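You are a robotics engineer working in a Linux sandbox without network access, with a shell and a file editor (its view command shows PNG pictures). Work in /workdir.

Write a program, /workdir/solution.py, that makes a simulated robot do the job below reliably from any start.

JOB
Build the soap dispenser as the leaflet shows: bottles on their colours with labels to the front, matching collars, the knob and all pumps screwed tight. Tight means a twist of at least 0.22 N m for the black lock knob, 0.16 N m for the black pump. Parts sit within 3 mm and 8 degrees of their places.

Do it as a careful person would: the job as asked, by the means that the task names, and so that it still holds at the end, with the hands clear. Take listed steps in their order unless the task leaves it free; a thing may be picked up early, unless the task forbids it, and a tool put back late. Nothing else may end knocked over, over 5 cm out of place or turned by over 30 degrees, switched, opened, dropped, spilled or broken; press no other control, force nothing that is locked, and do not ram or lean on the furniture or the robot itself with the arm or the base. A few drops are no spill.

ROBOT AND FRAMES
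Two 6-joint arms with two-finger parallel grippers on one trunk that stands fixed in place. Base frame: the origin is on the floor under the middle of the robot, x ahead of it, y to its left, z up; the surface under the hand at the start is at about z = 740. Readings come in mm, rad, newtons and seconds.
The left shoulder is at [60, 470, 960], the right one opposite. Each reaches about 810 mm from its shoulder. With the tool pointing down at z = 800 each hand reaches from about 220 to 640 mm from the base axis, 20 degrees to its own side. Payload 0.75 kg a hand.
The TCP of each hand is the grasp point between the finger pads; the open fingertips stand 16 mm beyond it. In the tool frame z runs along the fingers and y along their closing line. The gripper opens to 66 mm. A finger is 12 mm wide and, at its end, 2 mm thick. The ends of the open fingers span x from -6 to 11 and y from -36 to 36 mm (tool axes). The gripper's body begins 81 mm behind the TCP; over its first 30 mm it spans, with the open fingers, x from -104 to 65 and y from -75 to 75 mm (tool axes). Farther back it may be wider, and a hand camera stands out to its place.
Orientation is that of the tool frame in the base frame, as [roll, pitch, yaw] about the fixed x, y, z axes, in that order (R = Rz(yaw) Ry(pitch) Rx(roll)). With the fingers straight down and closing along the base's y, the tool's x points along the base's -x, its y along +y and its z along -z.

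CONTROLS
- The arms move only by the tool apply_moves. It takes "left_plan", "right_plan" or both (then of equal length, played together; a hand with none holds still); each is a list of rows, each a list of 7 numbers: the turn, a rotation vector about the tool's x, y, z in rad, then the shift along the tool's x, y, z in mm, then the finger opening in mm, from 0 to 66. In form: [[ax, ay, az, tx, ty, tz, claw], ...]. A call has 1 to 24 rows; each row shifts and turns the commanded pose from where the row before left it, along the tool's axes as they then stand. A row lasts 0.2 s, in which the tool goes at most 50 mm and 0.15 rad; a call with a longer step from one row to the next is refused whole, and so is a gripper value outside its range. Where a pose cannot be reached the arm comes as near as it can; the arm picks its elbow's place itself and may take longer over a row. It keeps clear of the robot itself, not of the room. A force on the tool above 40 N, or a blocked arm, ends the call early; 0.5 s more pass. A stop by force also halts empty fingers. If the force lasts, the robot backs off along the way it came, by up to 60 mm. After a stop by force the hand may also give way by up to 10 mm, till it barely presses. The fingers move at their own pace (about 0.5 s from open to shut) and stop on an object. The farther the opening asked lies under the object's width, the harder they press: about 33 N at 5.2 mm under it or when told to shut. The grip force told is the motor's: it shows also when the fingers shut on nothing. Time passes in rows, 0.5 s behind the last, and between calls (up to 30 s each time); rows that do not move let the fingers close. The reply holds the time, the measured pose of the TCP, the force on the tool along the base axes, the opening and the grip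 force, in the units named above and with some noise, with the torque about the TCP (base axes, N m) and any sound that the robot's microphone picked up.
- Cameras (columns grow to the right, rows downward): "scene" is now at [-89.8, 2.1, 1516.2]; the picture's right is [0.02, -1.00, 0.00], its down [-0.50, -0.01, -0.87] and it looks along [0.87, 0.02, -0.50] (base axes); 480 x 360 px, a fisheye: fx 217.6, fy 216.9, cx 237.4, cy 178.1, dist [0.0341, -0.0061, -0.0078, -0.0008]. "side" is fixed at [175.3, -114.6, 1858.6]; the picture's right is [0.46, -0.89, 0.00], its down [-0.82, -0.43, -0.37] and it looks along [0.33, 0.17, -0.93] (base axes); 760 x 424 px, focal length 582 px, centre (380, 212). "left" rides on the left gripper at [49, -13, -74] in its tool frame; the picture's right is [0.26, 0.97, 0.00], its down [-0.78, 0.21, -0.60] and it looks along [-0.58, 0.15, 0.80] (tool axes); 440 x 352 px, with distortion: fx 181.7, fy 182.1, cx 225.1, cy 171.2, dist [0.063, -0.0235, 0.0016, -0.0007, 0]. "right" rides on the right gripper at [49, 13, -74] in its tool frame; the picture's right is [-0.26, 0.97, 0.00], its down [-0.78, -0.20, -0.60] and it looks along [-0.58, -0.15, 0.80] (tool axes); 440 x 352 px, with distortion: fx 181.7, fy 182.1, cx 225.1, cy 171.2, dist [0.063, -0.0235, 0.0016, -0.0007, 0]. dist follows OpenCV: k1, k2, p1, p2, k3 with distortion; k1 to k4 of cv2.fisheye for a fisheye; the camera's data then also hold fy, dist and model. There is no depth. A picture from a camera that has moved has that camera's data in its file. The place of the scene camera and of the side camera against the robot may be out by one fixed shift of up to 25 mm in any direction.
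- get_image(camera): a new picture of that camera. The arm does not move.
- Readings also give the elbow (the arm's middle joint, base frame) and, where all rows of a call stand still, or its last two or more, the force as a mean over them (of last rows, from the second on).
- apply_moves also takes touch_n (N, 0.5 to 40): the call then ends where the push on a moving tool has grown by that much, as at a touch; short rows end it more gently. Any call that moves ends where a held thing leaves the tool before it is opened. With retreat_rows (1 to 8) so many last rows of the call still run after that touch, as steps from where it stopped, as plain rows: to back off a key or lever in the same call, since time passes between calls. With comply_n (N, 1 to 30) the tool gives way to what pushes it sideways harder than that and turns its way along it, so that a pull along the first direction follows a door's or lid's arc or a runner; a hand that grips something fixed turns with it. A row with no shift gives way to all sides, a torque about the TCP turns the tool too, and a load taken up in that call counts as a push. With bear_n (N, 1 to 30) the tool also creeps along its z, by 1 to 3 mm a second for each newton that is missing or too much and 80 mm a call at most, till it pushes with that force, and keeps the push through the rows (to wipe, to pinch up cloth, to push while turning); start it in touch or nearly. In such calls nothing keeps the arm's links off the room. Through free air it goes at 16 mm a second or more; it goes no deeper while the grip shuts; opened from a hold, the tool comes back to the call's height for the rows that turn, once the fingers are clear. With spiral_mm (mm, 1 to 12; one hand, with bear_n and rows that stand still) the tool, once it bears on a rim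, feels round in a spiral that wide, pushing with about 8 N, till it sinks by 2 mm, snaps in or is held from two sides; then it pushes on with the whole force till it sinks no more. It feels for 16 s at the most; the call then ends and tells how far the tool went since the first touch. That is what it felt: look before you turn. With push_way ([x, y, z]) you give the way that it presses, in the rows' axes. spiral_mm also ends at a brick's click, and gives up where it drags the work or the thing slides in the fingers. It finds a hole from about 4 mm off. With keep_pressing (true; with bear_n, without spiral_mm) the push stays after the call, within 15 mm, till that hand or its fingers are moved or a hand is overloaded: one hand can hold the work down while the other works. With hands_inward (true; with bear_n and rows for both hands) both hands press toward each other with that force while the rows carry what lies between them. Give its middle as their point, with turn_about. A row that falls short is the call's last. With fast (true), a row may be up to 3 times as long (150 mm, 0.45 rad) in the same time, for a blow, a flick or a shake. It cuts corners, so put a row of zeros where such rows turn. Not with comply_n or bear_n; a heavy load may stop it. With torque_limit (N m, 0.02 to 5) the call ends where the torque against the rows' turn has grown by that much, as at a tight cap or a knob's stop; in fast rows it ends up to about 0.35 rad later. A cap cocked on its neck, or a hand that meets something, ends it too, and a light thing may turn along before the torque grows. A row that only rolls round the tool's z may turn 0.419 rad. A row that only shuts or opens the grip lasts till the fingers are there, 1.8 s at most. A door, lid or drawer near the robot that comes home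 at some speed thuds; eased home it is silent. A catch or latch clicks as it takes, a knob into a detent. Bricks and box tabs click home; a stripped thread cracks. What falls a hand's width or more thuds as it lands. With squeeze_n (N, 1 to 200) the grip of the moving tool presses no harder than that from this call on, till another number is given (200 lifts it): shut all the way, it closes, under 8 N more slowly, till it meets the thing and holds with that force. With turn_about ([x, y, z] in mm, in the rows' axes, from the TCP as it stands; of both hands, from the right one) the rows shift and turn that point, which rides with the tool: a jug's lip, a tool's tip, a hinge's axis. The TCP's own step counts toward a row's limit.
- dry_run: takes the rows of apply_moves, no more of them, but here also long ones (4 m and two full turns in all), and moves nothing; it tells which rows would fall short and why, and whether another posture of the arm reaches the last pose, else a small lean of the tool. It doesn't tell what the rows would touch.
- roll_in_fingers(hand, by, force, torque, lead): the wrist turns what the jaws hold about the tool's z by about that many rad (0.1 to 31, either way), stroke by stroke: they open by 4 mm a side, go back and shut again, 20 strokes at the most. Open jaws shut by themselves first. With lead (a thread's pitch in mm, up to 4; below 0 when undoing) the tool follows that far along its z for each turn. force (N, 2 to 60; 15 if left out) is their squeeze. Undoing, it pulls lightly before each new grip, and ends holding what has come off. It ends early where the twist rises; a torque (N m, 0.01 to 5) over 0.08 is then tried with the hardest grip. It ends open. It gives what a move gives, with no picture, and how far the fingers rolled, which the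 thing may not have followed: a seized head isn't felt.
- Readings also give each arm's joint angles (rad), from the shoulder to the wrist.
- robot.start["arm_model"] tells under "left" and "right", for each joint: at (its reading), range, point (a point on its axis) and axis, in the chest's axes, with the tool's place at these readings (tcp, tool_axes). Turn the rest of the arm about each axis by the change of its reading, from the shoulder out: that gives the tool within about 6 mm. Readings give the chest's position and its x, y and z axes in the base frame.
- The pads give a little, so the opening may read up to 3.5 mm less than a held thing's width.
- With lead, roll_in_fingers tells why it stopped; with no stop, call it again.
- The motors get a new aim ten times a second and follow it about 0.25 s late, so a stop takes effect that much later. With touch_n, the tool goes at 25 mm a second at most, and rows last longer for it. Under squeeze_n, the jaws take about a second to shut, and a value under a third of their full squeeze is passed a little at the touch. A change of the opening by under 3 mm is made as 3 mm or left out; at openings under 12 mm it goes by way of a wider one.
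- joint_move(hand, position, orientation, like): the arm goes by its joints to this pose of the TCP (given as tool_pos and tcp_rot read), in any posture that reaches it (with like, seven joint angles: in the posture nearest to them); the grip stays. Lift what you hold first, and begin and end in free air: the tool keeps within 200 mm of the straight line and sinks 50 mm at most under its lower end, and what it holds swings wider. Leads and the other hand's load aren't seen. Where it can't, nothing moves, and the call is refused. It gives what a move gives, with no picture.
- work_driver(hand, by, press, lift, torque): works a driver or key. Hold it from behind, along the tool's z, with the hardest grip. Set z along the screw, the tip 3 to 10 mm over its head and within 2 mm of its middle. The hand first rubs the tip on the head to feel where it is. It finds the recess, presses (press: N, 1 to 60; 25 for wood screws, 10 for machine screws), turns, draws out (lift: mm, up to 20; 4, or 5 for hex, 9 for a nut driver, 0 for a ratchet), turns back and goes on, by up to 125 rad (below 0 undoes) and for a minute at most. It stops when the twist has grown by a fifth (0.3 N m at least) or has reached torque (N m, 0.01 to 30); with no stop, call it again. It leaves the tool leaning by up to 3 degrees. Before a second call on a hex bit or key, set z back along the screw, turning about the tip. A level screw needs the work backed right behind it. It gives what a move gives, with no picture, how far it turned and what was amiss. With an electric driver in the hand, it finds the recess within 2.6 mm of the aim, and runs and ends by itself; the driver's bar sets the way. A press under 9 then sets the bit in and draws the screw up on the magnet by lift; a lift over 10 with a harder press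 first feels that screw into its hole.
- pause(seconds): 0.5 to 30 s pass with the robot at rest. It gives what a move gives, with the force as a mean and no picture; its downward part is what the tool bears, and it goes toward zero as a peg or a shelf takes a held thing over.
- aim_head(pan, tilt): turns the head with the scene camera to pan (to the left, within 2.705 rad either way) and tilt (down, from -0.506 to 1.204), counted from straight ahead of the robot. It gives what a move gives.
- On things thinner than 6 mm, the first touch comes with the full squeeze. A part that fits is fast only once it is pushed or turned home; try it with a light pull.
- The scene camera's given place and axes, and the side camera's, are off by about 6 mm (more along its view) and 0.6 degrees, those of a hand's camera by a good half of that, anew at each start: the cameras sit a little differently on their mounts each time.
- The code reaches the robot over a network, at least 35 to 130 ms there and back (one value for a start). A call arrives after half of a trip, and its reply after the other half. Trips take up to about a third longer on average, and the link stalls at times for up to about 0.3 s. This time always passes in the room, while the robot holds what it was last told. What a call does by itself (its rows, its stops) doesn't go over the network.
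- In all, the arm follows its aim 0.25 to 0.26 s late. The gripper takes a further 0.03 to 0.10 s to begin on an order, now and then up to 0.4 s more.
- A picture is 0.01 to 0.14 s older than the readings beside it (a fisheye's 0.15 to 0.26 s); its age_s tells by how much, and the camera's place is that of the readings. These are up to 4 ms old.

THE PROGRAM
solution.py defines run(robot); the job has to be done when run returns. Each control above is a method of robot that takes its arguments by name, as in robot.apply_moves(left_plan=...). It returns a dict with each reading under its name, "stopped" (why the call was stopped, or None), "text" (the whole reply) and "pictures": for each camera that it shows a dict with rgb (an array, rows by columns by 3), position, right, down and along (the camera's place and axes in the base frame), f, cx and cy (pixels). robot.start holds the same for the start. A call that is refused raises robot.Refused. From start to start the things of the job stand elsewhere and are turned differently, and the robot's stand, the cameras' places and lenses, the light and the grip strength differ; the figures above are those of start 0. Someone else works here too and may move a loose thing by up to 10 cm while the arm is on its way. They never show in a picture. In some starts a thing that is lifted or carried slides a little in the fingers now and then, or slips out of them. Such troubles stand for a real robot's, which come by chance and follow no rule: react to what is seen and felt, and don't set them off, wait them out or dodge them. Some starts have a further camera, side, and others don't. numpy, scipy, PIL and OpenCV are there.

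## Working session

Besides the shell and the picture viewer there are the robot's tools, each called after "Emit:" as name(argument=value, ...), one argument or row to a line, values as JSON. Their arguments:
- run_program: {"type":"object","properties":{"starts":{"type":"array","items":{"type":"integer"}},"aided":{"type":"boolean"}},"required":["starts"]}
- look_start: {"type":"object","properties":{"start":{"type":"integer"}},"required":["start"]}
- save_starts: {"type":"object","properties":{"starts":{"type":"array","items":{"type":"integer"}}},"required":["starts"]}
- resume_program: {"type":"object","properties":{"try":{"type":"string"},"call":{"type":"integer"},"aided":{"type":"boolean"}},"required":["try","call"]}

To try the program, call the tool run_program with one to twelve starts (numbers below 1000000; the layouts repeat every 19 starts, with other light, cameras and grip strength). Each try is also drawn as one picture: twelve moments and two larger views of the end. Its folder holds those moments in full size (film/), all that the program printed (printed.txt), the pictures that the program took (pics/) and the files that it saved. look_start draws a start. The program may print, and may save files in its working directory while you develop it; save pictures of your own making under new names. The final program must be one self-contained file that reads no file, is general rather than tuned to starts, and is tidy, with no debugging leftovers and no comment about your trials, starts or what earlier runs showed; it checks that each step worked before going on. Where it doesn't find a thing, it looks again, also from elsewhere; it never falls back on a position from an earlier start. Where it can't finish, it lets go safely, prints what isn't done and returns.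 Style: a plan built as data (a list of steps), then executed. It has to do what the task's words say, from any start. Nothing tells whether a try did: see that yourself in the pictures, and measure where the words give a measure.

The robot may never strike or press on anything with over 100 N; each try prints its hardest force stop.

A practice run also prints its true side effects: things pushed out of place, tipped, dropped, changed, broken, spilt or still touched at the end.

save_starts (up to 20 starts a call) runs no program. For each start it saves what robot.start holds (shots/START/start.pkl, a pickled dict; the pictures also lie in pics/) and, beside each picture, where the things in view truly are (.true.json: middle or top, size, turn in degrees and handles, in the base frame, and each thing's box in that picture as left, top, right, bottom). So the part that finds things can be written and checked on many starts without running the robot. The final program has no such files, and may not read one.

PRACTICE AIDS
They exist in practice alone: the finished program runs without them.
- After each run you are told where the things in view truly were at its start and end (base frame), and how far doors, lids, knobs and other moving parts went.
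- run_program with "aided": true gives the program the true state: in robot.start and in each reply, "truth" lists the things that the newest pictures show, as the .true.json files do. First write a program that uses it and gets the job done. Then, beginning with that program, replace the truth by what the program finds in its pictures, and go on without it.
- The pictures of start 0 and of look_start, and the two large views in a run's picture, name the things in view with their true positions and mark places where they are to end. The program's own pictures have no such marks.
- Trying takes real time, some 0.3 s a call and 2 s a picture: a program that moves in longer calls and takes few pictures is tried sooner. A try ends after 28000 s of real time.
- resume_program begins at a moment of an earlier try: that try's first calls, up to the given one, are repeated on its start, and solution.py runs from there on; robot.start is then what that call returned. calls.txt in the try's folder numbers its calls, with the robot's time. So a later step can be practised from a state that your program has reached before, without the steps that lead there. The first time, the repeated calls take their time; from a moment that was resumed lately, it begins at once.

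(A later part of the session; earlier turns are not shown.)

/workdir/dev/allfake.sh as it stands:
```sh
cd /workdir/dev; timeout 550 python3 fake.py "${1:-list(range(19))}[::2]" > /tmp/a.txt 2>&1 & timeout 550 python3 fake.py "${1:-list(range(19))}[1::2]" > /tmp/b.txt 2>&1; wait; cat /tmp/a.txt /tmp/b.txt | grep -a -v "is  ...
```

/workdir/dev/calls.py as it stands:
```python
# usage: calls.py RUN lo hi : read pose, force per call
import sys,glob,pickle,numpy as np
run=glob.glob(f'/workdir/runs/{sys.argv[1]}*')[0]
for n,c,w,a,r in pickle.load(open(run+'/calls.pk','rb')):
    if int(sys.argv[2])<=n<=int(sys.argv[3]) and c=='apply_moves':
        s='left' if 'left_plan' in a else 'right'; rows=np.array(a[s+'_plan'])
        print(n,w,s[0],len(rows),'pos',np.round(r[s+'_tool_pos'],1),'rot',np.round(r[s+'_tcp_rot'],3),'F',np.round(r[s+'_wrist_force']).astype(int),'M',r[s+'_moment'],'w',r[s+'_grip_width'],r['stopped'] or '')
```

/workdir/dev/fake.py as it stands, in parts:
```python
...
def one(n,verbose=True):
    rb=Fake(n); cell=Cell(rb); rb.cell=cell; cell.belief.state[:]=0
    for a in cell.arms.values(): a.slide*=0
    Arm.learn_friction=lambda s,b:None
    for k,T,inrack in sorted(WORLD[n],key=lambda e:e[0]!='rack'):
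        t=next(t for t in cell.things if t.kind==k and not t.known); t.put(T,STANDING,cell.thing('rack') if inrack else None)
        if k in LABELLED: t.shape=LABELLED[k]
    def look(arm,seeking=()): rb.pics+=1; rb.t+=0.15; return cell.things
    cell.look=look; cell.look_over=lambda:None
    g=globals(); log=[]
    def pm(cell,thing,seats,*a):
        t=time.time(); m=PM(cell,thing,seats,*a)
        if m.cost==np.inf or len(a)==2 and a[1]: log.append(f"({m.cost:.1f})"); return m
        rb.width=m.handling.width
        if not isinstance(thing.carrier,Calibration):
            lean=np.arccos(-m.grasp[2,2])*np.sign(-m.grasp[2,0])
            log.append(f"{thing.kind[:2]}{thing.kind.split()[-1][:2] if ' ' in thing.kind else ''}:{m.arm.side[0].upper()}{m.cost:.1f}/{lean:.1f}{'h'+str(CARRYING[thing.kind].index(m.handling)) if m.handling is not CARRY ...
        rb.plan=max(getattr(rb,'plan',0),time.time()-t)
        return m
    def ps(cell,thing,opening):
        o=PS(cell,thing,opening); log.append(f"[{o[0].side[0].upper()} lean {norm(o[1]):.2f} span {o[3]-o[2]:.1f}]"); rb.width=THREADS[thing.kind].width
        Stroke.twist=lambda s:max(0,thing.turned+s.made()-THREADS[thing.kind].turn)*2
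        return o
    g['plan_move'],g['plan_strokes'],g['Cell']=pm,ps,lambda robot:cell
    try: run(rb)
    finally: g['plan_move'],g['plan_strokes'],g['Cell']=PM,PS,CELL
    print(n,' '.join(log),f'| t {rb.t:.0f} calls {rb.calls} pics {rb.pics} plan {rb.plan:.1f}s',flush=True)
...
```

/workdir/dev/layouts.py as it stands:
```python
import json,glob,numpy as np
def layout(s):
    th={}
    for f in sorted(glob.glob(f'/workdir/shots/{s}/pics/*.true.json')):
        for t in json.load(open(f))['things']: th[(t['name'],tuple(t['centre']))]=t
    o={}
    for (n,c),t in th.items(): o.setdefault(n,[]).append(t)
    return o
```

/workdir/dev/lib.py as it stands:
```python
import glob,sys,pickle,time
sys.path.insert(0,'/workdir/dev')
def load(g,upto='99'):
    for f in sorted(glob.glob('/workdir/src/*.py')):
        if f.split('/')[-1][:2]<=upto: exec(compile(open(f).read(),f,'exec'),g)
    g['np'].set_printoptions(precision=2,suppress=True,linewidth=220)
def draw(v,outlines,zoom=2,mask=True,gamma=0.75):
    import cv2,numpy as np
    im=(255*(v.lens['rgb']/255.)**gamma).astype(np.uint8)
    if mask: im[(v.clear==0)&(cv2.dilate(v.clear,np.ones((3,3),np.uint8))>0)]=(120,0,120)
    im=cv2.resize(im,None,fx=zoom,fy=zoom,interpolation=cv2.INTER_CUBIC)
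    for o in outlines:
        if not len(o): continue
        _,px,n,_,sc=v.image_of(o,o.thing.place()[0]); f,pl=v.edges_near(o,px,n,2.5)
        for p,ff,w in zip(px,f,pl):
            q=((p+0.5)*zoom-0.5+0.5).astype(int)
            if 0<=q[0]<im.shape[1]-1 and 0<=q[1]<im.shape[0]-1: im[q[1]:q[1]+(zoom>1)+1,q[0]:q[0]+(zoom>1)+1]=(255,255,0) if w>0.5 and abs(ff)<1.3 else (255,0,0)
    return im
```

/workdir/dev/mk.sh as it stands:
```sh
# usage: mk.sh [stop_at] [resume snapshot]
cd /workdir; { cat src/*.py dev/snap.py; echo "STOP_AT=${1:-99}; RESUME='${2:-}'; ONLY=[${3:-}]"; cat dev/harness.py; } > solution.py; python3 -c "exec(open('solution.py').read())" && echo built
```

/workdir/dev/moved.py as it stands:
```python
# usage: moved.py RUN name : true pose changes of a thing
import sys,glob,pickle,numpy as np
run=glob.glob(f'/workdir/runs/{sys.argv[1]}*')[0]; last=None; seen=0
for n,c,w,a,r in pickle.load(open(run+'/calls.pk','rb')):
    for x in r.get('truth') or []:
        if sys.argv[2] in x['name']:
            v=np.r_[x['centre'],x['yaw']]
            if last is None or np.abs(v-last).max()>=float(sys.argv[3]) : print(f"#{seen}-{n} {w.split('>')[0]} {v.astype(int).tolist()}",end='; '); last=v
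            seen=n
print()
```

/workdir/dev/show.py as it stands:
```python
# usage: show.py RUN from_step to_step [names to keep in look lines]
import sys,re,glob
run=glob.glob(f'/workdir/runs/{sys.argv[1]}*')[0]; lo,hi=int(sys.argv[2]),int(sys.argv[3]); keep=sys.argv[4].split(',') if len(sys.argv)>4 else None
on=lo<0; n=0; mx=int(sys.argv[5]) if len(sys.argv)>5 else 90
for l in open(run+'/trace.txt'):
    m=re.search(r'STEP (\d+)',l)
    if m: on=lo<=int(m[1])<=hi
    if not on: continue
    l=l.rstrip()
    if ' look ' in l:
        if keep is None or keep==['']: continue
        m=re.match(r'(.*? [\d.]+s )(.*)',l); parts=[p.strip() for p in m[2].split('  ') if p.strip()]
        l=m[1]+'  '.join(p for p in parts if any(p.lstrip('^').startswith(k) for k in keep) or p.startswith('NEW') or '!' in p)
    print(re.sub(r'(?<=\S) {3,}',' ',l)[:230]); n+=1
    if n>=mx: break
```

```bash
cd /workdir/dev; sed -i 's/        if k in LABELLED: t.shape=LABELLED\[k\]/        t.sightings=2\n&/' fake.py; sed -i 's/timeout 550/timeout 400/g' allfake.sh; bash allfake.sh | sed 's/\(or\|gr\|bl\)\(bo\|co\):[^ ]* //g' | cut -c1-300
```

```text
0 (2.2) (3.4) pl:L6.8/0.0* pl:L0.5/0.4 kn:R1.3/0.5 [L lean 0.14 span 5.6] pu:R5.2/-1.0h1 [L lean 0.14 span 5.5] pu:R2.6/1.0h1 [L lean 0.36 span 1.6] pu:R7.9/1.6h2* pu:R0.9/0.9h1 [R lean 0.21 span 5.6] | t 737 calls 414 pics 147 plan 4.0s
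2 pl:R1.6/0.1 kn:R1.2/0.4 [R lean 0.00 span 5.6] pu:R0.1/0.0 [R lean 0.00 span 5.6] pu:R0.0/0.0 [R lean 0.00 span 5.6] pu:R0.0/0.0 [R lean 0.00 span 5.6] | t 598 calls 320 pics 117 plan 3.6s
4 pl:R7.5/0.0 kn:R0.4/0.4 [R lean 0.07 span 5.4] pu:R1.2/0.5 [L lean 0.00 span 5.6] pu:R1.0/0.3 [R lean 0.00 span 5.6] pu:R0.0/0.0 [R lean 0.00 span 5.6] | t 598 calls 325 pics 118 plan 2.3s
6 (2.4) pl:R1.8/0.4 kn:R0.5/0.4 [R lean 0.21 span 5.5] pu:R1.6/0.7 [L lean 0.14 span 5.6] pu:R1.2/0.5 [R lean 0.14 span 5.6] pu:R1.6/-1.3h1 [R lean 0.00 span 5.6] | t 603 calls 327 pics 118 plan 3.0s
8 (inf) (inf) pu:R1.0/1.0h1 pu:R1.0/1.0h1 (1.1) pl:R3.0/0.0 kn:R0.5/0.0 [R lean 0.00 span 5.6] pu:R0.9/0.3 [R lean 0.00 span 5.6] pu:R0.0/0.0 [R lean 0.00 span 5.6] pu:R1.0/1.0h1 [R lean 0.00 span 5.6] | t 615 calls 327 pics 120 plan 4.1s
10 pl:R1.2/0.3 kn:R0.5/0.4 [R lean 0.14 span 5.5] pu:R1.3/0.5 [L lean 0.00 span 5.6] pu:R1.0/0.3 [R lean 0.00 span 5.6] pu:R0.0/0.0 [R lean 0.00 span 5.6] | t 571 calls 310 pics 112 plan 0.2s
12 (2.2) pl:R2.3/0.5 kn:R0.6/0.5 [R lean 0.36 span 1.2] pu:R1.8/0.7 [L lean 0.07 span 5.6] pu:R1.2/0.5 [R lean 0.21 span 5.6] pu:R1.3/-1.0h1 [R lean 0.00 span 5.6] | t 715 calls 477 pics 143 plan 4.1s
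14 (1.9) pl:R1.6/0.5 kn:R0.6/0.5 [R lean 0.36 span 1.2] pu:R1.6/0.7 [L lean 0.14 span 5.4] pu:R1.2/0.5 [R lean 0.21 span 5.6] pu:R1.5/1.0h1 [R lean 0.00 span 5.6] | t 748 calls 480 pics 148 plan 3.9s
16 pl:R0.9/0.2 kn:R0.3/0.2 [R lean 0.00 span 5.4] pu:R1.2/0.5 [R lean 0.28 span 2.4] pu:R0.2/0.3 [R lean 0.00 span 5.6] pu:R0.0/0.0 [R lean 0.00 span 5.6] | t 624 calls 356 pics 123 plan 2.9s
18 (4.0) pl:L8.9/0.2* pl:R3.1/0.3h1 kn:R0.4/0.4 [R lean 0.21 span 5.4] pu:R3.3/0.9h1 [L lean 0.36 span 1.6] pu:R1.5/0.7 [R lean 0.36 span 1.6] pu:R2.2/-1.2h1 [R lean 0.00 span 5.4] | t 794 calls 463 pics 155 plan 3.7s
1 (4.6) pl:R0.8/0.1 kn:R0.4/0.2 [R lean 0.00 span 5.6] pu:R0.5/0.3 [R lean 0.07 span 5.6] pu:R0.1/0.0 [R lean 0.00 span 5.6] pu:R2.5/-1.0h1 [R lean 0.00 span 5.6] | t 648 calls 346 pics 129 plan 5.6s
3 (4.6) pl:R1.0/0.2 kn:R0.2/0.2 [R lean 0.00 span 5.6] pu:R1.2/0.5 [R lean 0.21 span 5.0] pu:R0.2/0.3 [R lean 0.00 span 5.6] pu:R2.9/-1.3h1 [R lean 0.00 span 5.6] | t 617 calls 339 pics 124 plan 5.1s
5 (3.9) pl:R1.3/0.3 kn:R0.5/0.4 [R lean 0.07 span 5.3] pu:R1.4/0.5 [L lean 0.00 span 5.6] pu:R1.0/0.3 [R lean 0.00 span 5.6] pu:R2.3/1.3h1 [R lean 0.00 span 5.6] | t 567 calls 311 pics 112 plan 0.1s
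7 pl:R1.3/0.4 kn:R0.4/0.4 [R lean 0.21 span 5.6] pu:R1.5/0.7 [L lean 0.14 span 5.5] pu:R1.1/0.3 [R lean 0.07 span 5.6] pu:R0.1/0.0 [R lean 0.00 span 5.6] | t 623 calls 335 pics 123 plan 3.7s
9 (3.1) pl:R0.9/0.2 kn:R0.2/0.2 [R lean 0.00 span 5.6] pu:R1.3/0.5 [L lean 0.00 span 5.6] pu:R1.0/0.3 [R lean 0.00 span 5.6] pu:R6.8/-1.9h2* pu:R1.0/0.9h1 [R lean 0.00 span 5.6] | t 630 calls 337 pics 123 plan 4.9s
11 (3.0) pl:R1.2/0.1 kn:R0.5/0.2 [R lean 0.00 span 5.6] pu:R1.0/0.3 [R lean 0.07 span 5.6] pu:R0.2/0.0 [R lean 0.00 span 5.6] pu:R3.5/-1.3h1 [R lean 0.00 span 5.6] | t 622 calls 333 pics 123 plan 5.8s
13 pl:R2.2/0.5 kn:R0.6/0.4 [R lean 0.28 span 2.4] pu:R1.7/0.9h1 [L lean 0.21 span 5.6] pu:R1.2/0.5 [R lean 0.21 span 5.6] pu:R0.2/0.3 [R lean 0.00 span 5.6] | t 672 calls 394 pics 133 plan 4.5s
15 (6.5) pl:R0.8/0.0 kn:R0.1/0.0 [R lean 0.00 span 5.6] pu:R1.4/0.5 [L lean 0.28 span 2.4] pu:R1.0/0.3 [R lean 0.07 span 5.6] pu:R3.3/-1.2h1 [R lean 0.00 span 5.6] | t 745 calls 400 pics 140 plan 5.2s
17 (3.5) pl:R6.1/0.6h2 kn:R1.1/0.7 [R lean 0.55 span 0.7] pu:R2.7/1.0h1 [L lean 0.21 span 5.6] pu:R1.6/0.7 [R lean 0.45 span 1.2] pu:R7.1/-1.3h1 [R lean 0.14 span 5.6] | t 928 calls 722 pics 187 plan 4.2s
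```

```bash
cd /workdir; bash dev/mk.sh
```

```text
built
```

Emit:
run_program(
  starts=[76,90,93,94],
  aided=true,
)

```text
start 76: the program ran to its end; ended at 3904 s after 934 calls; force stops 0; side effects: none; picture: runs/032_start76/film.png
truly, at the start (base frame, mm): dispenser stand middle [512.0, 19.0, 804.0], turned 83.0 degrees; orange shampoo bottle middle [556.0, 390.0, 803.0], turned -86.0 degrees; green conditioner bottle middle [493.0, 213.0, 803.0], turned -87.0 degrees; blue shower gel bottle middle [641.0, 324.0, 803.0], turned 127.0 degrees; lock plate middle [358.0, 0.0, 756.0], turned -94.0 degrees; orange collar middle [388.0, 288.0, 744.0], turned -49.0 degrees; green collar middle [317.0, 329.0, 744.0], turned -71.0 degrees; blue collar middle [317.0, 204.0, 744.0], turned 24.0 degrees; black lock knob middle [404.0, -207.0, 749.0], turned -93.0 degrees; black pump middle [511.0, -213.0, 754.0], turned -90.0 degrees; black pump middle [526.0, -326.0, 823.0], turned -76.0 degrees; black pump middle [557.0, -442.0, 758.0], turned -105.0 degrees; oak plate rest middle [337.0, 2.0, 747.0], turned -94.0 degrees; leaflet middle [719.0, 13.0, 873.0], turned -85.0 degrees
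truly, at the end (base frame, mm): dispenser stand middle [512.0, 19.0, 804.0], turned 83.0 degrees; orange shampoo bottle middle [519.0, -68.0, 813.0], turned 83.0 degrees; green conditioner bottle middle [531.0, 17.0, 814.0], turned 83.0 degrees; blue shower gel bottle middle [540.0, 102.0, 813.0], turned 84.0 degrees; lock plate middle [507.0, 22.0, 856.0], turned 83.0 degrees; orange collar middle [388.0, 288.0, 744.0], turned -49.0 degrees; green collar middle [317.0, 329.0, 744.0], turned -71.0 degrees; blue collar middle [317.0, 204.0, 744.0], turned 24.0 degrees; black lock knob middle [404.0, -207.0, 749.0], turned -93.0 degrees; black pump middle [511.0, -213.0, 754.0], turned -90.0 degrees; black pump middle [526.0, -326.0, 823.0], turned -76.0 degrees; black pump middle [557.0, -442.0, 758.0], turned -105.0 degrees
While trying to lay the lock plate over the necks: the left arm was stopped on its way.
While trying to lay the lock plate over the necks: the plate is not as it was seen.
While trying to lay the lock plate over the necks: the plate is not where it should be.
While trying to lay the lock plate over the necks: the plate was not found.
While trying to lay the lock plate over the necks: the plate was not found.
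While trying to lay the lock plate over the necks: the plate was not found.
While trying to lay the lock plate over the necks: the plate was not found.
While trying to lay the lock plate over the necks: the plate was not found.
While trying to lay the lock plate over the necks: the plate was not found.
Giving up: it was not possible to lay the lock plate over the necks. Not done: lay the lock plate over the necks; set the lock knob on the post; screw the lock knob tight; put the orange collar on its bottle; put the green collar on its bottle; put the blue collar on its bottle; set a pump into the blue bottle; screw the pump of the blue bottle tight; set a pump into the green bottle; screw the pump of the green bottle tight; set a pump into the orange bottle; screw the pump of the orange bottle tight

start 90: the program ran to its end; ended at 1299 s after 1026 calls; force stops 0; side effects: none; picture: runs/032_start90/film.png
truly, at the start (base frame, mm): dispenser stand middle [512.0, -39.0, 804.0], turned -86.0 degrees; orange shampoo bottle middle [460.0, 448.0, 803.0], turned -89.0 degrees; green conditioner bottle middle [540.0, 214.0, 803.0], turned -94.0 degrees; blue shower gel bottle middle [597.0, 318.0, 803.0], turned -55.0 degrees; lock plate middle [308.0, -11.0, 756.0], turned -95.0 degrees; orange collar middle [505.0, 289.0, 744.0], turned -68.0 degrees; green collar middle [310.0, 282.0, 744.0], turned -128.0 degrees; blue collar middle [414.0, 228.0, 744.0], turned -41.0 degrees; black lock knob middle [365.0, -245.0, 749.0], turned -63.0 degrees; black pump middle [502.0, -274.0, 823.0], turned -113.0 degrees; black pump middle [485.0, -347.0, 823.0], turned -97.0 degrees; black pump middle [474.0, -487.0, 754.0], turned 44.0 degrees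; oak plate rest middle [287.0, -9.0, 747.0], turned -95.0 degrees; oak pump rack middle [493.0, -348.0, 794.0], turned -103.0 degrees
truly, at the end (base frame, mm): dispenser stand middle [513.0, -39.0, 804.0], turned -87.0 degrees; orange shampoo bottle middle [491.0, 45.0, 814.0], turned -88.0 degrees; green conditioner bottle middle [496.0, -40.0, 814.0], turned -88.0 degrees; blue shower gel bottle middle [502.0, -125.0, 814.0], turned -88.0 degrees; lock plate middle [519.0, -40.0, 852.0], turned -86.0 degrees; orange collar middle [492.0, 44.0, 859.0], turned -28.0 degrees; green collar middle [496.0, -40.0, 859.0], turned -69.0 degrees; blue collar middle [501.0, -125.0, 859.0], turned -157.0 degrees; black lock knob middle [552.0, -37.0, 863.0], turned 18.0 degrees; black pump middle [486.0, 38.0, 838.0], turned -36.0 degrees; black pump middle [493.0, -32.0, 838.0], turned -156.0 degrees; black pump middle [506.0, -118.0, 838.0], turned 146.0 degrees; oak pump rack middle [491.0, -348.0, 794.0], turned -103.0 degrees
While trying to lay the lock plate over the necks: the plate does not go all the way down.
The dispenser is built.

start 93: the program ran to its end; ended at 2366 s after 2243 calls; force stops 3, the hardest at 50 N; side effects: none; picture: runs/032_start93/film.png
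truly, at the start (base frame, mm): dispenser stand middle [538.0, -5.0, 804.0], turned -96.0 degrees; orange shampoo bottle middle [662.0, 314.0, 803.0], turned 70.0 degrees; green conditioner bottle middle [609.0, 211.0, 803.0], turned -110.0 degrees; blue shower gel bottle middle [505.0, 201.0, 803.0], turned -85.0 degrees; lock plate middle [368.0, 20.0, 756.0], turned -84.0 degrees; orange collar middle [404.0, 303.0, 744.0], turned -84.0 degrees; green collar middle [312.0, 268.0, 744.0], turned -119.0 degrees; blue collar middle [399.0, 188.0, 744.0], turned -43.0 degrees; black lock knob middle [411.0, -156.0, 749.0], turned -173.0 degrees; black pump middle [502.0, -224.0, 823.0], turned -95.0 degrees; black pump middle [508.0, -299.0, 823.0], turned -79.0 degrees; black pump middle [536.0, -473.0, 754.0], turned -114.0 degrees; oak plate rest middle [346.0, 18.0, 747.0], turned -84.0 degrees; oak pump rack middle [517.0, -297.0, 794.0], turned -85.0 degrees
truly, at the end (base frame, mm): dispenser stand middle [532.0, -5.0, 804.0], turned -95.0 degrees; orange shampoo bottle middle [523.0, 81.0, 814.0], turned -97.0 degrees; green conditioner bottle middle [515.0, -4.0, 814.0], turned -96.0 degrees; blue shower gel bottle middle [507.0, -89.0, 814.0], turned -97.0 degrees; lock plate middle [535.0, -7.0, 852.0], turned -95.0 degrees; orange collar middle [523.0, 81.0, 859.0], turned 175.0 degrees; green collar middle [516.0, -4.0, 859.0], turned -36.0 degrees; blue collar middle [507.0, -89.0, 859.0], turned -63.0 degrees; black pump middle [521.0, 2.0, 838.0], turned 134.0 degrees; black pump middle [521.0, 72.0, 838.0], turned -13.0 degrees; black pump middle [515.0, -84.0, 838.0], turned 118.0 degrees
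While trying to set a pump into the orange bottle: the fingers missed the pump.
While trying to set a pump into the orange bottle: the pump is not as it was seen.
While trying to set a pump into the orange bottle: the pump slipped out of the fingers.
While trying to set a pump into the orange bottle: the pump is not as it was seen.
While trying to set a pump into the orange bottle: the left arm was stopped on its way.
The dispenser is built.

start 94: the program ran to its end; ended at 5599 s after 2329 calls; force stops 0; side effects: none; picture: runs/032_start94/film.png
truly, at the start (base frame, mm): dispenser stand middle [519.0, -20.0, 804.0], turned 70.0 degrees; orange shampoo bottle middle [554.0, 443.0, 803.0], turned -113.0 degrees; green conditioner bottle middle [496.0, 233.0, 803.0], turned -87.0 degrees; blue shower gel bottle middle [620.0, 340.0, 803.0], turned -65.0 degrees; lock plate middle [330.0, 1.0, 756.0], turned -90.0 degrees; orange collar middle [299.0, 193.0, 744.0], turned 156.0 degrees; green collar middle [472.0, 340.0, 744.0], turned -127.0 degrees; blue collar middle [399.0, 222.0, 744.0], turned -121.0 degrees; black lock knob middle [346.0, -210.0, 749.0], turned 103.0 degrees; black pump middle [634.0, -253.0, 823.0], turned -119.0 degrees; black pump middle [610.0, -324.0, 823.0], turned -103.0 degrees; black pump middle [573.0, -459.0, 754.0], turned -103.0 degrees; oak plate rest middle [309.0, 1.0, 747.0], turned -90.0 degrees
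truly, at the end (base frame, mm): dispenser stand middle [517.0, -19.0, 804.0], turned 70.0 degrees; orange shampoo bottle middle [505.0, -104.0, 813.0], turned 70.0 degrees; green conditioner bottle middle [534.0, -24.0, 814.0], turned 70.0 degrees; blue shower gel bottle middle [562.0, 56.0, 814.0], turned 69.0 degrees; lock plate middle [514.0, -17.0, 852.0], turned 70.0 degrees; orange collar middle [504.0, -104.0, 859.0], turned -127.0 degrees; green collar middle [534.0, -24.0, 859.0], turned -90.0 degrees; blue collar middle [563.0, 55.0, 859.0], turned 161.0 degrees; black lock knob middle [480.0, -6.0, 863.0], turned -170.0 degrees; black pump middle [568.0, 63.0, 838.0], turned 142.0 degrees; black pump middle [501.0, 53.0, 819.0], turned 91.0 degrees; black pump middle [537.0, -16.0, 838.0], turned 160.0 degrees
While trying to set a pump into the blue bottle: the pump slipped out of the fingers.
While trying to set a pump into the orange bottle: the pump was not found.
While trying to set a pump into the orange bottle: the pump was not found.
While trying to set a pump into the orange bottle: the pump was not found.
While trying to set a pump into the orange bottle: the pump was not found.
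While trying to set a pump into the orange bottle: the pump was not found.
While trying to set a pump into the orange bottle: the pump was not found.
While trying to set a pump into the orange bottle: the pump was not found.
While trying to set a pump into the orange bottle: the pump was not found.
While trying to set a pump into the orange bottle: the pump was not found.
While trying to set a pump into the orange bottle: the pump was not found.
Giving up: it was not possible to set a pump into the orange bottle. Not done: set a pump into the orange bottle; screw the pump of the orange bottle tight
```

```bash
cd /workdir; python3 dev/show.py 032_start76 3 3 plat,stan 110 | cut -c1-190
```

```text
#152 t262 STEP 3 lay the lock plate over the necks
#152 t262  plan plate left h0 cost 6.5 lean 0.00 via [359. 4.]
#154 t268 look l take 0.2s plat 0.87/217 (2,4,-1|0)
#156 t270 look l take 0.2s plat 0.85/147 (2,5,-1|0)
#160 t274 settle [4] True off 1.3 7mrad z -0.5 q3 0.96
#161 t275 grip [1] 0 -> 29.8 F(1,-0,2) grip 33.3
#163 t277 look l take 0.2s ^plat 0.92/110 (1,4,-1|1)
#163 t277  plan plate left h0 cost 5.7 lean -0.01 via [359. 5.]
#166 t286 look l put 0.8s stan 0.56/53 (2,6,-0|0)  ^plat 0.86/110 (1,5,-2|1)
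#168 t288 look l put 0.2s stan 0.56/55 (2,6,-0|0)  ^plat 0.88/111 (2,5,-2|0)
#170 t290 grip [1] 52 -> 51.2 F(-5,9,7) grip 0.1
#172 t292 look l put>confirm 0.3s stan 0.72/78 (2,6,-0|0)  plat 0.85/159 (1,5,-1|0)
#172 t292 put [9] off (1.9,-0.8,-0.0) turn (0.0,0.0,0.1)
#172 t292  plan plate left h0 cost 0.7 lean 0.40
#174 t294 look l take 0.3s stan 0.75/58 (3,6,-0|0)  plat 0.69/256 (1,4,-1|0)
#176 t297 look l take 0.3s stan 0.81/64 (3,6,-0|0)  plat 0.68/130 (1,4,-1|0)
#178 t299 settle [2] True off 0.7 9mrad z -0.9 q3 1.45
#179 t300 grip [1] 0 -> 31.2 F(-1,3,0) grip 32.8
#181 t302 look l take 0.2s stan 0.41/18 (3,5,-0|0)  ^plat 0.95/93 (1,3,-1|0)
#181 t302  plan plate left h0 cost 0.1 lean 0.40
#182 t304 >> put>travel stopped in row 4 (left hand): the held thing left the tool; the commanded pose is now the measured one
#182 t304  TROUBLE the left arm was stopped on its way
#184 t306 grip [1] 24.0 -> 23.9 F(1,-1,-1) grip 0.1
#187 t309 look l seek 10.9s stan 0.72/65 (4,5,-0|0)  plat! 0.04/231 (78,8,-9|-5 t0:11)
#190 t327 look l seek 10.4s stan 0.72/44 (3,6,-0|0)  plat! 0.10/182 (78,8,-9|-5 t0:11)
#193 t344 look l seek 10.7s stan 0.76/59 (3,5,-0|0)  plat! 0.05/215 (78,8,-9|-5 t0:11)
#195 t357 look l seek 11.2s stan 0.75/61 (3,5,-0|0)  plat! 0.04/229 (78,8,-9|-5 t0:11)
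#197 t370 look l seek 10.6s stan 0.74/68 (3,5,-0|0)  plat! 0.03/168 (78,8,-9|-5 t0:11)
#199 t384 look l seek 9.9s NEW plat rack 0.93/100  stan 1.00/21 (3,5,-0|0)  plat 0.82/255 (1,3,5|0 t0:11)
#201 t395 look l seek 0.3s stan 0.97/29 (3,5,-0|0)  plat 0.83/261 (1,3,5|0 t0:11)
#201 t395  plan plate left h0 cost 8.2 lean 0.20 via [359. 5.]
#203 t400 look l take 1.0s plat 0.45/258 (1,3,5|0 t0:11)
#203 t400  TROUBLE the plate is not as it was seen
#205 t402 grip [1] 52 -> 51.9 F(-5,9,0) grip 0.0
#208 t408 look l seek 0.3s NEW plat rack 0.94/125  stan 0.78/31 (3,5,-0|0)  plat 0.84/259 (1,3,5|0 t0:11)
#210 t412 look l seek 0.3s stan 0.63/89 (3,5,-0|0)  plat 0.59/260 (1,3,5|0 t0:11)
#210 t412  plan plate left h0 cost 8.4 lean 0.00 via [359. 5.]
#212 t416 look l take 1.1s stan 0.75/81 (3,6,-0|0)  plat 0.69/233 (-2,3,5|1 t0:11)
#214 t420 look l take 1.2s stan 0.77/89 (3,5,-0|0)  plat 0.49/156 (-2,3,5|0 t0:11)
#220 t426 settle [6] False off 1.4 10mrad z -0.6 q3 1.35
#221 t426 grip [1] 0 -> 31.4 F(2,-5,2) grip 32.6
#223 t428 look l take 1.1s stan 0.79/62 (3,5,-0|0)  ^plat 0.64/29 (-5,-1,-4|2 t49:11)
#223 t428  plan plate left h0 cost 0.1 lean 0.85
#225 t433 look l put 1.0s stan 0.76/39 (3,5,-0|0)  ^plat 0.42/9 (-0,1,-5|0 t1:59)
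#228 t436 settle [3] True off 1.1 13mrad z 2.2 q3 1.35
#229 t436 look l put>aim 0.8s stan 0.56/65 (3,5,-0|0)  ^plat 0.38/10 (-1,2,-6|0 t1:59)
#230 t438 settle [1] True off 0.2 17mrad z 5.4 q3 1.35
#231 t439 dip True (1.0,0.3,5.9) asked 2.5 Fz 0.4
#232 t439 dip True (0.2,0.4,0.8) asked 2.5 Fz 0.6
#233 t441 dip False (-0.5,2.0,-8.9) asked -8.0 Fz -0.3
#233 t441 lower [3] True (-0.5,2.0,-8.9) F(-5,7,-0) w 31.4
#234 t442 dip False (0.4,1.0,-6.2) asked -8.0 Fz 0.8
#234 t442 lower [1] True (0.4,1.0,-6.2) F(-2,3,1) w 31.4
#237 t444 look l put 1.3s stan 0.54/87 (3,5,-0|0)  ^plat 0.49/10 (1,2,-6|0 t1:61)
#239 t447 grip [1] 52 -> 52.4 F(-1,-0,-1) grip 0.0
#241 t449 look l put>confirm 4.2s stan 0.51/94 (3,4,0|0)  plat! 0.28/187 (3,2,-4|0 t0:60)
#243 t455 look l put>confirm 4.5s stan 0.68/111 (3,4,0|0)  plat! 0.22/185 (2,2,-4|0 t0:60)
#245 t463 look l put>confirm 6.5s stan 0.40/60 (3,5,-0|-0)  plat! 0.33/197 (3,2,-4|-0 t0:60)
#247 t473 look l put>confirm 4.2s stan 0.56/109 (3,5,-0|-0)  plat! 0.42/213 (2,3,-4|-0 t0:60)
#247 t473  TROUBLE the plate is not where it should be
#249 t479 grip [1] 66.0 -> 65.9 F(-2,4,-2) grip 0.0
#252 t482 look l seek 11.1s stan 0.75/107 (3,5,0|-0)  plat! 0.20/166 (2,3,-4|-0 t0:60)
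#254 t499 look l seek 11.2s stan 0.93/11 (3,5,-0|-0)  plat! 0.27/139 (3,3,-4|-0 t0:60)
#257 t516 look l seek 8.5s stan 0.72/103 (3,5,0|-0)  plat! 0.18/167 (3,3,-4|-0 t0:60)
#259 t527 look l seek 10.9s stan 0.77/107 (3,5,0|-0)  plat! 0.24/132 (3,3,-4|-0 t0:60)
#261 t539 look l seek 8.7s stan 0.59/113 (3,5,0|-0)  plat! 0.18/210 (3,3,-4|-0 t0:60)
#263 t550 look l seek 8.9s stan 0.71/71 (3,5,0|-0)  plat! 0.44/131 (2,4,-6|-0 t0:60)
#265 t562 look l seek 4.9s stan 0.39/32 (3,5,0|-0)  plat! 0.32/13 (2,4,-6|-0 t0:60)
#267 t569 look l seek 9.3s stan 0.81/58 (3,5,0|-0)  plat! 0.33/106 (2,4,-6|-0 t0:60)
#269 t581 look l seek 8.2s stan 0.67/40 (3,5,-0|0)  plat! 0.34/120 (2,3,-6|-0 t0:60)
#271 t592 look l seek 10.7s stan 0.72/68 (3,5,-0|0)  plat! 0.34/104 (2,3,-6|-0 t0:60)
#273 t605 look l seek 8.9s stan 0.96/23 (3,5,-0|0)  plat! 0.30/24 (2,3,-6|-0 t0:60)
#275 t616 look l seek 9.1s stan 0.70/76 (3,5,-0|0)  plat! 0.38/89 (2,3,-6|-0 t0:60)
#277 t628 look l seek 10.5s stan 1.00/22 (3,5,-0|0)  plat! 0.37/23 (2,3,-6|-0 t0:60)Traceback (most recent call last):
  File "/workdir/dev/show.py", line 12, in <module>
    m=re.match(r'(.*? [\d.]+s )(.*)',l); parts=[p.strip() for p in m[2].split('  ') if p.strip()]
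                                                                   ~^^^
TypeError: 'NoneType' object is not subscriptable
```

```bash
cd /workdir; for d in runs/0[23][0-9]_*; do [ -f $d/trace.txt ] || continue; n=$(grep -c "STEP" $d/trace.txt); s=$(grep -a "left the tool\|slipped out\|thud" $d/trace.txt | cut -c1-90 | sed 's/stopped in//; s/the held thing.*//; s/  */ /g' | tr '\n' '|'); echo "$(basename $d) steps $n $s"; done | cut -c1-260 | tail -52
```

```text
025_start0 steps 4 
025_start4 steps 4 
025_start8 steps 4 
025_start9 steps 4 
026_start0 steps 1 
026_start10 steps 5 #224 t394 >> take row 10 (right hand): |
026_start2 steps 15 
026_start5 steps 4 #194 t338 TROUBLE the plate slipped out of the fingers|
027_start0 steps 0 
027_start10 steps 0 
027_start2 steps 0 
027_start7 steps 0 
028_start10 steps 8 
028_start4 steps 4 
028_start5 steps 8 
028_start7 steps 15 #389 t669 >> tighten>on row 8 (right hand): |
029_start38 steps 1 
029_start39 steps 1 
029_start41 steps 1 
029_start43 steps 1 
029_start44 steps 1 
029_start46 steps 0 
029_start47 steps 1 
029_start49 steps 1 
029_start50 steps 1 
029_start52 steps 1 
029_start53 steps 1 
029_start55 steps 1 
030_start57 steps 3 
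030_start65 steps 2 
030_start66 steps 3 
030_start74 steps 3 
031_start76 steps 15 #698 t1103 >> put>aim>settle row 4 (right hand): |#708 t1117 TROUBLE the pump slipped out of the fingers|
031_start79 steps 16 
031_start80 steps 5 
031_start84 steps 16 
031_start85 steps 16 
031_start90 steps 5 
031_start93 steps 16 
031_start94 steps 16 #433 t747 >> tighten>on row 6 (left hand): |#523 t841 >> tighten>on row 4 (left hand): |#665 t987 >> tighten>on row 12 (left hand): |
032_start76 steps 5 #182 t304 >> put>travel row 4 (left hand): |
032_start90 steps 16 
032_start93 steps 16 #1768 t1762 >> put>aim>settle heard: thud | stops so far: 2, the hardest at 50 N | stop|#1775 t1770 TROUBLE the pump slipped out of the fingers|#1980 t2045 >> tighten>on stops so far: 3, the hardest at 50 N | row 4 (righ|#2048 t2120 >> tig
032_start94 steps 15 #616 t923 >> put>aim>settle row 6 (right hand): |#630 t948 TROUBLE the pump slipped out of the fingers|#872 t1311 >> tighten>let_go row 1 (right hand): |
```

```bash
cd /workdir; python3 dev/calls.py 032_start76 179 184 | cut -c1-150; python3 dev/moved.py 032_start76 "lock plate" 4 | cut -c1-900; grep -a -n "slipped" -B12 -A6 runs/032_start94/trace.txt | sed 's/  \(orbo\|grbo\|blbo\|orco\|grco\|blco\|plat\|knob\|rack\) [^)]*)//g' | cut -c1-210; cd dev; python3 replay.py 032_start76:187 032_start76:214 032_start76:223 032_start76:241 > /dev/null
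```

```text
179 take>grip l 1 pos [312.8   6.  760.3] rot [-3.098  0.368 -3.136] F [-1  3  0] M [0.04, -0.06, -0.05] w 31.2 
180 take>lift l 5 pos [313.1   5.1 807.6] rot [-3.089  0.373 -3.133] F [ 0 -2 -6] M [-0.17, 0.02, -0.09] w 31.2 
182 put>travel l 11 pos [327.1   1.4 905.1] rot [-3.079  0.379 -3.138] F [-2  6 -1] M [-0.16, -0.07, -0.06] w 0.0 stopped in row 4 (left hand): the he
183 recover>recover>let_go l 1 pos [3.271e+02 7.000e-01 9.056e+02] rot [-3.074  0.378 -3.135] F [-1  2 -1] M [0.0, 0.07, 0.03] w 0.0 
184 recover>recover>let_go>grip l 1 pos [ 3.265e+02 -4.000e-01  9.054e+02] rot [-3.068  0.376 -3.131] F [ 1 -1 -1] M [0.13, -0.02, 0.03] w 23.9 
#0-1 survey [358, 0, 756, -94]; #161-162 take [358, 2, 797, -94]; #163-164 put [341, -10, 919, 62]; #164-165 put [335, -1, 777, 85]; #166-167 put [337, 3, 756, 86]; #179-180 take [338, 2, 804, 86]; #181-182 put [275, -5, 751, 91]; #221-222 take [275, -3, 791, 91]; #223-224 put [512, 26, 903, 82]; #225-226 put [507, 20, 885, 81]; #227-228 put [509, 24, 887, 81]; #229-230 put [510, 22, 891, 81]; #231-232 put [510, 23, 886, 81]; #232-233 put [510, 24, 877, 81]; #233-234 put [510, 25, 871, 82]; #234-235 put [511, 21, 865, 82]; #235-236 put [510, 22, 858, 81]; 
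442-#606 t903  plan pump right h1 cost 2.4 lean 0.85 
443-#608 t908  SPOUT turned 50.0
444-#608 t908   look r put 0.2s  ^pump 0.98/74 (13,4,1|-49 t3:0)
445-#610 t914    >> put>aim>settle right hand out of reach, approached as far as the arm can: row 3 (row 3: the arm is stretched; short by 8.0 mm and 0.017 rad)
446-#610 t914     settle [2] False off 47.3 2mrad z -8.6 q3 0.26
447-#611 t914   look r put>aim 0.2s  ^pump 0.77/105 (5,9,-1|-49 t2:4)
448-#616 t923    >> put>aim>settle stopped in row 6 (right hand): the held thing left the tool; the commanded pose is now the measured one
449-#616 t923     settle [5] False off 71.0 84mrad z -82.8 q3 0.40
450-#617 t923   look r put>aim 1.2s  ^pump! 0.00/75 (3,-39,41|0 t12:177)
451-#623 t937     settle [6] False off 52.6 23mrad z -23.6 q3 0.32
452-#624 t937   look r put>aim 0.8s  ^pump! 0.00/54 (18,-24,102|0 t4:180)
453-#630 t948     settle [6] False off 52.0 21mrad z -33.6 q3 0.29
454:#630 t948  TROUBLE the pump slipped out of the fingers
455-#632 t950     grip [1] 24.0 -> 23.9 F(-5,-3,-0) grip 0.0
456-#633 t951  plan pump right h1 cost 3.6 lean -1.00 
457-#635 t959   look r take 0.3s  stan 0.65/37 (5,-0,-0|1)  pump 0.86/86 (5,2,-0|3)
458-#637 t962   look r take 0.2s  pump 0.90/75 (5,2,-0|3)
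459-#639 t964     settle [2] True off 0.2 8mrad z 0.3 q3 1.40
460-#640 t965     grip [1] 0 -> 31.4 F(-2,0,1) grip 22.7
```

View /tmp/v.png

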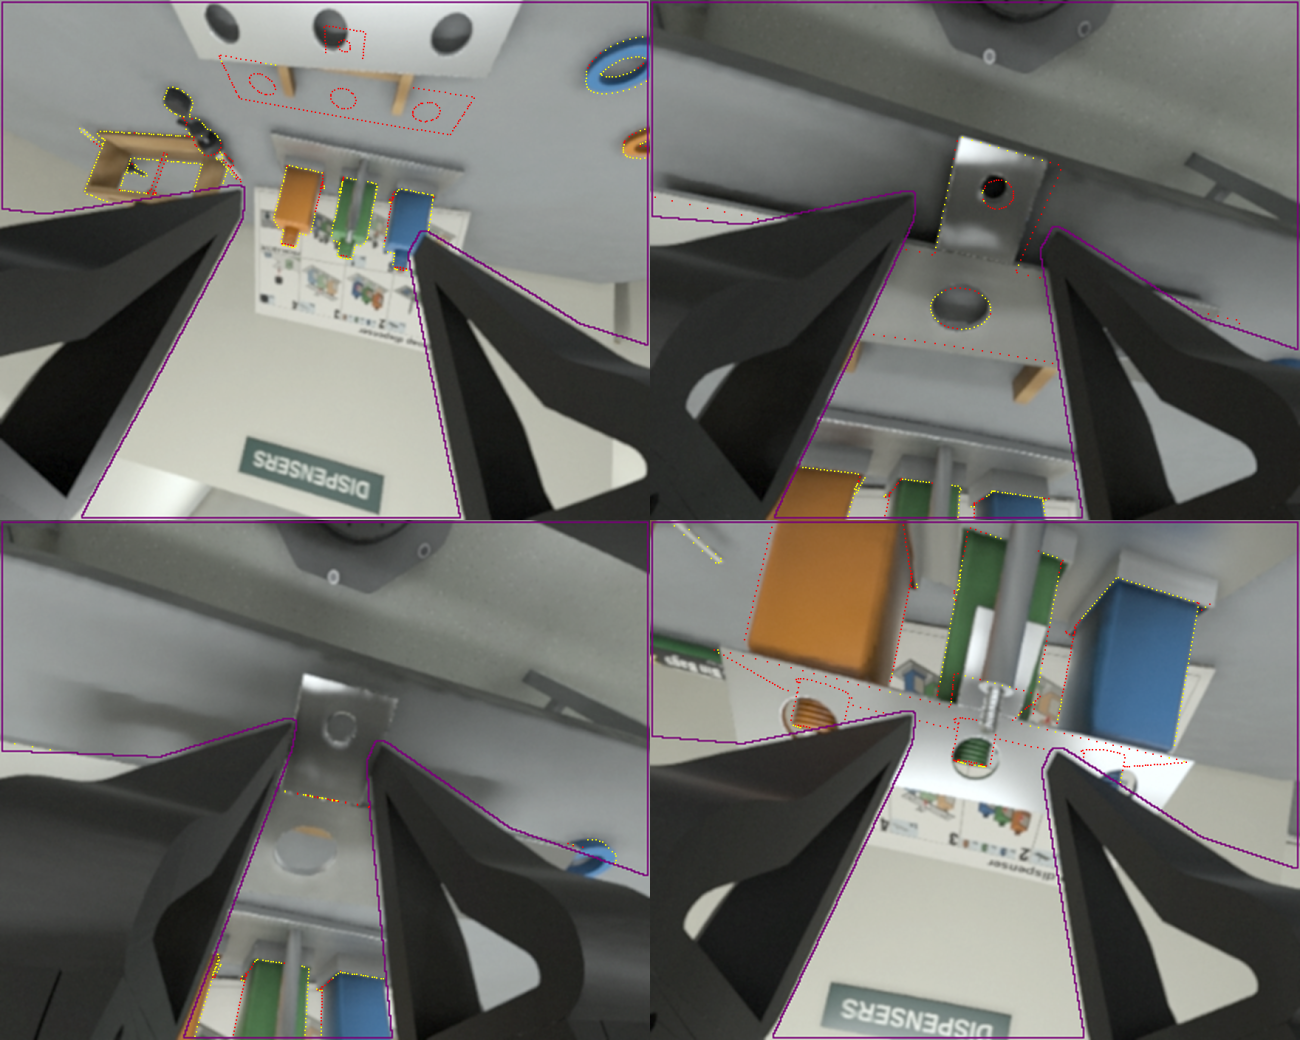

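```bash
cd /workdir; F='s/  \(orbo\|grbo\|blbo\|orco\|grco\|blco\|plat\|knob\|rack\|stan\) [^)]*)//g'; grep -a "STEP\|strokes\|>>\|turned \[" runs/032_start93/trace.txt | cut -c1-170 | sed 's/the commanded.*//' | awk '!/torque grew/ || (++n%8==1)'; awk '/STEP 13/,/STEP 14/' runs/032_start93/trace.txt | sed "$F" | cut -c1-170 | head -64
```

```text
#21 t75 STEP -1
#21 t75 STEP 0 stand the blue bottle on its colour
#45 t104 STEP 1 stand the green bottle on its colour
#71 t131 STEP 2 stand the orange bottle on its colour
#109 t178 STEP 3 lay the lock plate over the necks
#137 t212 STEP 4 set the lock knob on the post
#162 t240 STEP 5 screw the lock knob tight
#162 t240  strokes right lean 0.55 span 0.7
#186 t266    >> tighten>on stopped in row 4 (right hand): the torque grew by the amount asked; 
#408 t456    >> tighten>on stopped in row 4 (right hand): the torque grew by the amount asked; 
#604 t624    >> tighten>on stopped in row 4 (right hand): the torque grew by the amount asked; 
#809 t801    >> tighten>on stopped in row 4 (right hand): the torque grew by the amount asked; 
#1017 t983    >> tighten>on stopped in row 4 (right hand): the torque grew by the amount asked; 
#1238 t1175    >> tighten>on stopped in row 5 (right hand): the torque grew by the amount asked; 
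#1411 t1325    >> tighten>on stopped in row 5 (right hand): the torque grew by the amount asked; 
#1553 t1446  turned [np.float64(46.24)]
#1553 t1446 STEP 6 put the blue collar on its bottle
#1599 t1514 STEP 7 put the green collar on its bottle
#1625 t1548 STEP 8 put the orange collar on its bottle
#1648 t1577 STEP 9 set a pump into the orange bottle
#1683 t1634    >> put>aim>settle right hand out of reach, approached as far as the arm can: row 5 (row 5: the arm is stretched; short by 5.0 mm and 0.017 rad)
#1716 t1685    >> put>aim>settle right hand out of reach, approached as far as the arm can: row 4 (row 4: joint 2 at its end (1 is at the shoulder); short by 8.0 mm and 0
#1718 t1687    >> put>aim>settle right hand out of reach, approached as far as the arm can: row 2 (row 2: joint 2 at its end (1 is at the shoulder); short by 31.0 mm and 
#1720 t1688    >> put>aim>settle right hand out of reach, approached as far as the arm can: row 2 (row 2: joint 2 at its end (1 is at the shoulder); short by 11.0 mm and 
#1722 t1690    >> put>aim>settle right hand out of reach, approached as far as the arm can: row 2 (row 2: joint 2 at its end (1 is at the shoulder); short by 35.0 mm and 
#1768 t1762    >> put>aim>settle heard: thud | stops so far: 2, the hardest at 50 N | stopped in row 6 (right hand): the held thing left the tool; 
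#1799 t1819    >> put>travel stops so far: 3, the hardest at 50 N | stopped in row 5 (left hand): the force on the tool passed its limit at 40 N (the readings are from af
#1845 t1869 STEP 10 screw the pump of the orange bottle tight
#1845 t1869  strokes left lean 0.21 span 5.6
#1882 t1924  turned [np.float64(12.67), np.float64(46.24)]
#1882 t1924 STEP 11 set a pump into the green bottle
#1930 t1982 STEP 12 screw the pump of the green bottle tight
#1930 t1982  strokes right lean 0.45 span 1.2
#1949 t2012    >> tighten>on stops so far: 3, the hardest at 50 N | stopped in row 4 (right hand): the torque grew by the amount asked; 
#1980 t2045    >> tighten>on stops so far: 3, the hardest at 50 N | stopped in row 4 (right hand): the held thing left the tool; 
#2048 t2120    >> tighten>on stops so far: 3, the hardest at 50 N | stopped in row 3 (right hand): the held thing left the tool; 
#2120 t2197  turned [np.float64(12.67), np.float64(13.21), np.float64(46.24)]
#2120 t2197 STEP 13 set a pump into the blue bottle
#2184 t2286 STEP 14 screw the pump of the blue bottle tight
#2184 t2286  strokes right lean 0.07 span 5.2
#2242 t2361  turned [np.float64(13.1), np.float64(12.67), np.float64(13.21), np.float64(46.24)]
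#2120 t2197 STEP 13 set a pump into the blue bottle
#2122 t2201   look r seek 0.2s NEW pump rack 0.97/115 (-3,1,1|-1)  pump 0.91/58 (-7,0,3|-0 t91:90)
#2124 t2204   look r seek 0.2s  pump 0.61/126 (-3,1,0|-0 t91:90)
#2124 t2204  plan pump right h2 cost 10.6 lean -1.90 via [ 380. -200.]
#2126 t2213   look r take 0.6s  pump 0.57/140 (-3,1,0|-0 t91:90)
#2128 t2216   look r take 0.9s  pump 0.48/138 (-2,-0,0|-0 t91:90)
#2133 t2221     settle [5] True off 0.6 9mrad z -0.4 q3 1.29
#2134 t2222     grip [1] 0 -> 12.5 F(6,-0,0) grip 33.2
#2136 t2225  SPOUT turned 15.0
#2136 t2225   look r take 0.2s  ^pump 0.84/129 (-2,2,-2|-0 t89:89)
#2136 t2225  plan pump right h2 cost 4.4 lean -1.87 via [ 380. -200.]
#2139 t2237   look r put 0.4s  ^pump 0.76/127 (-2,1,-3|-0 t87:88)
#2141 t2240   look r put 0.3s  ^pump 0.68/128 (-3,1,-4|-0 t87:88)
#2143 t2242     grip [1] 26 -> 26.1 F(2,5,3) grip 0.1
#2145 t2243   look r put>confirm 0.2s  pump 0.86/142 (-2,1,-1|-0 t90:90)
#2145 t2243     put [9] off (-0.5,-1.6,2.8) turn (1.5,-2.0,2.8)
#2145 t2243  plan pump right h1 cost 1.3 lean -1.00 
#2147 t2247   look r take 0.3s  pump 0.88/110 (-2,3,-1|-0 t90:90)
#2149 t2249   look r take 0.5s  pump 0.83/88 (-2,3,-1|-0 t90:90)
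#2151 t2251     settle [2] True off 0.9 15mrad z -0.8 q3 1.74
#2152 t2253     grip [1] 0 -> 31.6 F(0,0,0) grip 32.7
#2154 t2256   look r take 0.4s  ^pump 0.98/57 (-2,3,-0|0 t90:90)  pump 0.89/11 (-1,2,0|-1)  pump 0.76/17 (-1,2,-0|-1)
#2154 t2256  plan pump right h1 cost 0.0 lean -0.99 
#2156 t2261   look r put 1.2s  ^pump 0.94/72 (-3,2,-1|0)
#2158 t2264     settle [2] True off 1.9 20mrad z 12.3 q3 1.31
#2159 t2264   look r put>aim 1.2s  ^pump 0.98/70 (-3,3,-1|0 t2:3)
#2162 t2267     settle [3] True off 1.1 3mrad z 6.9 q3 1.26
#2163 t2268       dip True (0.2,0.6,3.5) asked 2.5 Fz -0.9
#2164 t2269       dip False (-0.4,-1.0,-10.5) asked -8.0 Fz 0.3
#2164 t2269     lower [2] True (-0.4,-1.0,-10.5) F(-4,-7,0) w 31.6
#2165 t2271     settle [1] True off 2.0 11mrad z 8.6 q3 1.35
#2166 t2271   look r put>aim 0.3s  ^pump 0.97/59 (-1,3,0|0)  pump 1.00/11 (-1,3,-0|1)
#2167 t2272     settle [1] True off 0.6 5mrad z 7.5 q3 1.35
#2168 t2273       dip True (-0.1,0.1,2.4) asked 2.5 Fz 1.4
#2169 t2274       dip False (-1.3,-1.7,-8.7) asked -8.0 Fz 1.8
#2169 t2274     lower [2] True (-1.3,-1.7,-8.7) F(-4,-4,2) w 31.6
#2170 t2276     settle [1] True off 2.3 4mrad z 9.0 q3 1.37
#2171 t2276   look r put>aim 0.3s  ^pump 0.97/59 (-2,3,-0|-0)  pump 1.00/35 (-1,3,-0|0)
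#2176 t2280     settle [5] True off 0.7 8mrad z 6.2 q3 1.38
#2177 t2281       dip True (0.5,0.3,6.3) asked 2.5 Fz 1.7
#2178 t2281       dip True (0.2,-0.9,-0.1) asked 2.5 Fz 1.2
#2179 t2282       dip False (-0.2,-0.8,-7.4) asked -8.0 Fz 1.5
#2179 t2282     lower [3] True (-0.2,-0.8,-7.4) F(-1,-2,2) w 31.3
#2180 t2282   look r put 0.4s  ^pump 0.98/58 (-1,2,0|-1)  pump 0.88/46 (-1,3,-0|0)
#2182 t2284     grip [1] 48 -> 48.4 F(-1,0,1) grip 0.0
#2184 t2286   look r put>confirm 0.4s  pump 0.94/87 (-1,2,-0|-0)  pump 0.93/52 (-1,2,0|-1)  pump 0.93/75 (-1,2,-0|0)
#2184 t2286     put [30] off (0.1,-0.3,-0.7) turn (0.0,0.2,0.6)
#2184 t2286 STEP 14 screw the pump of the blue bottle tight
```

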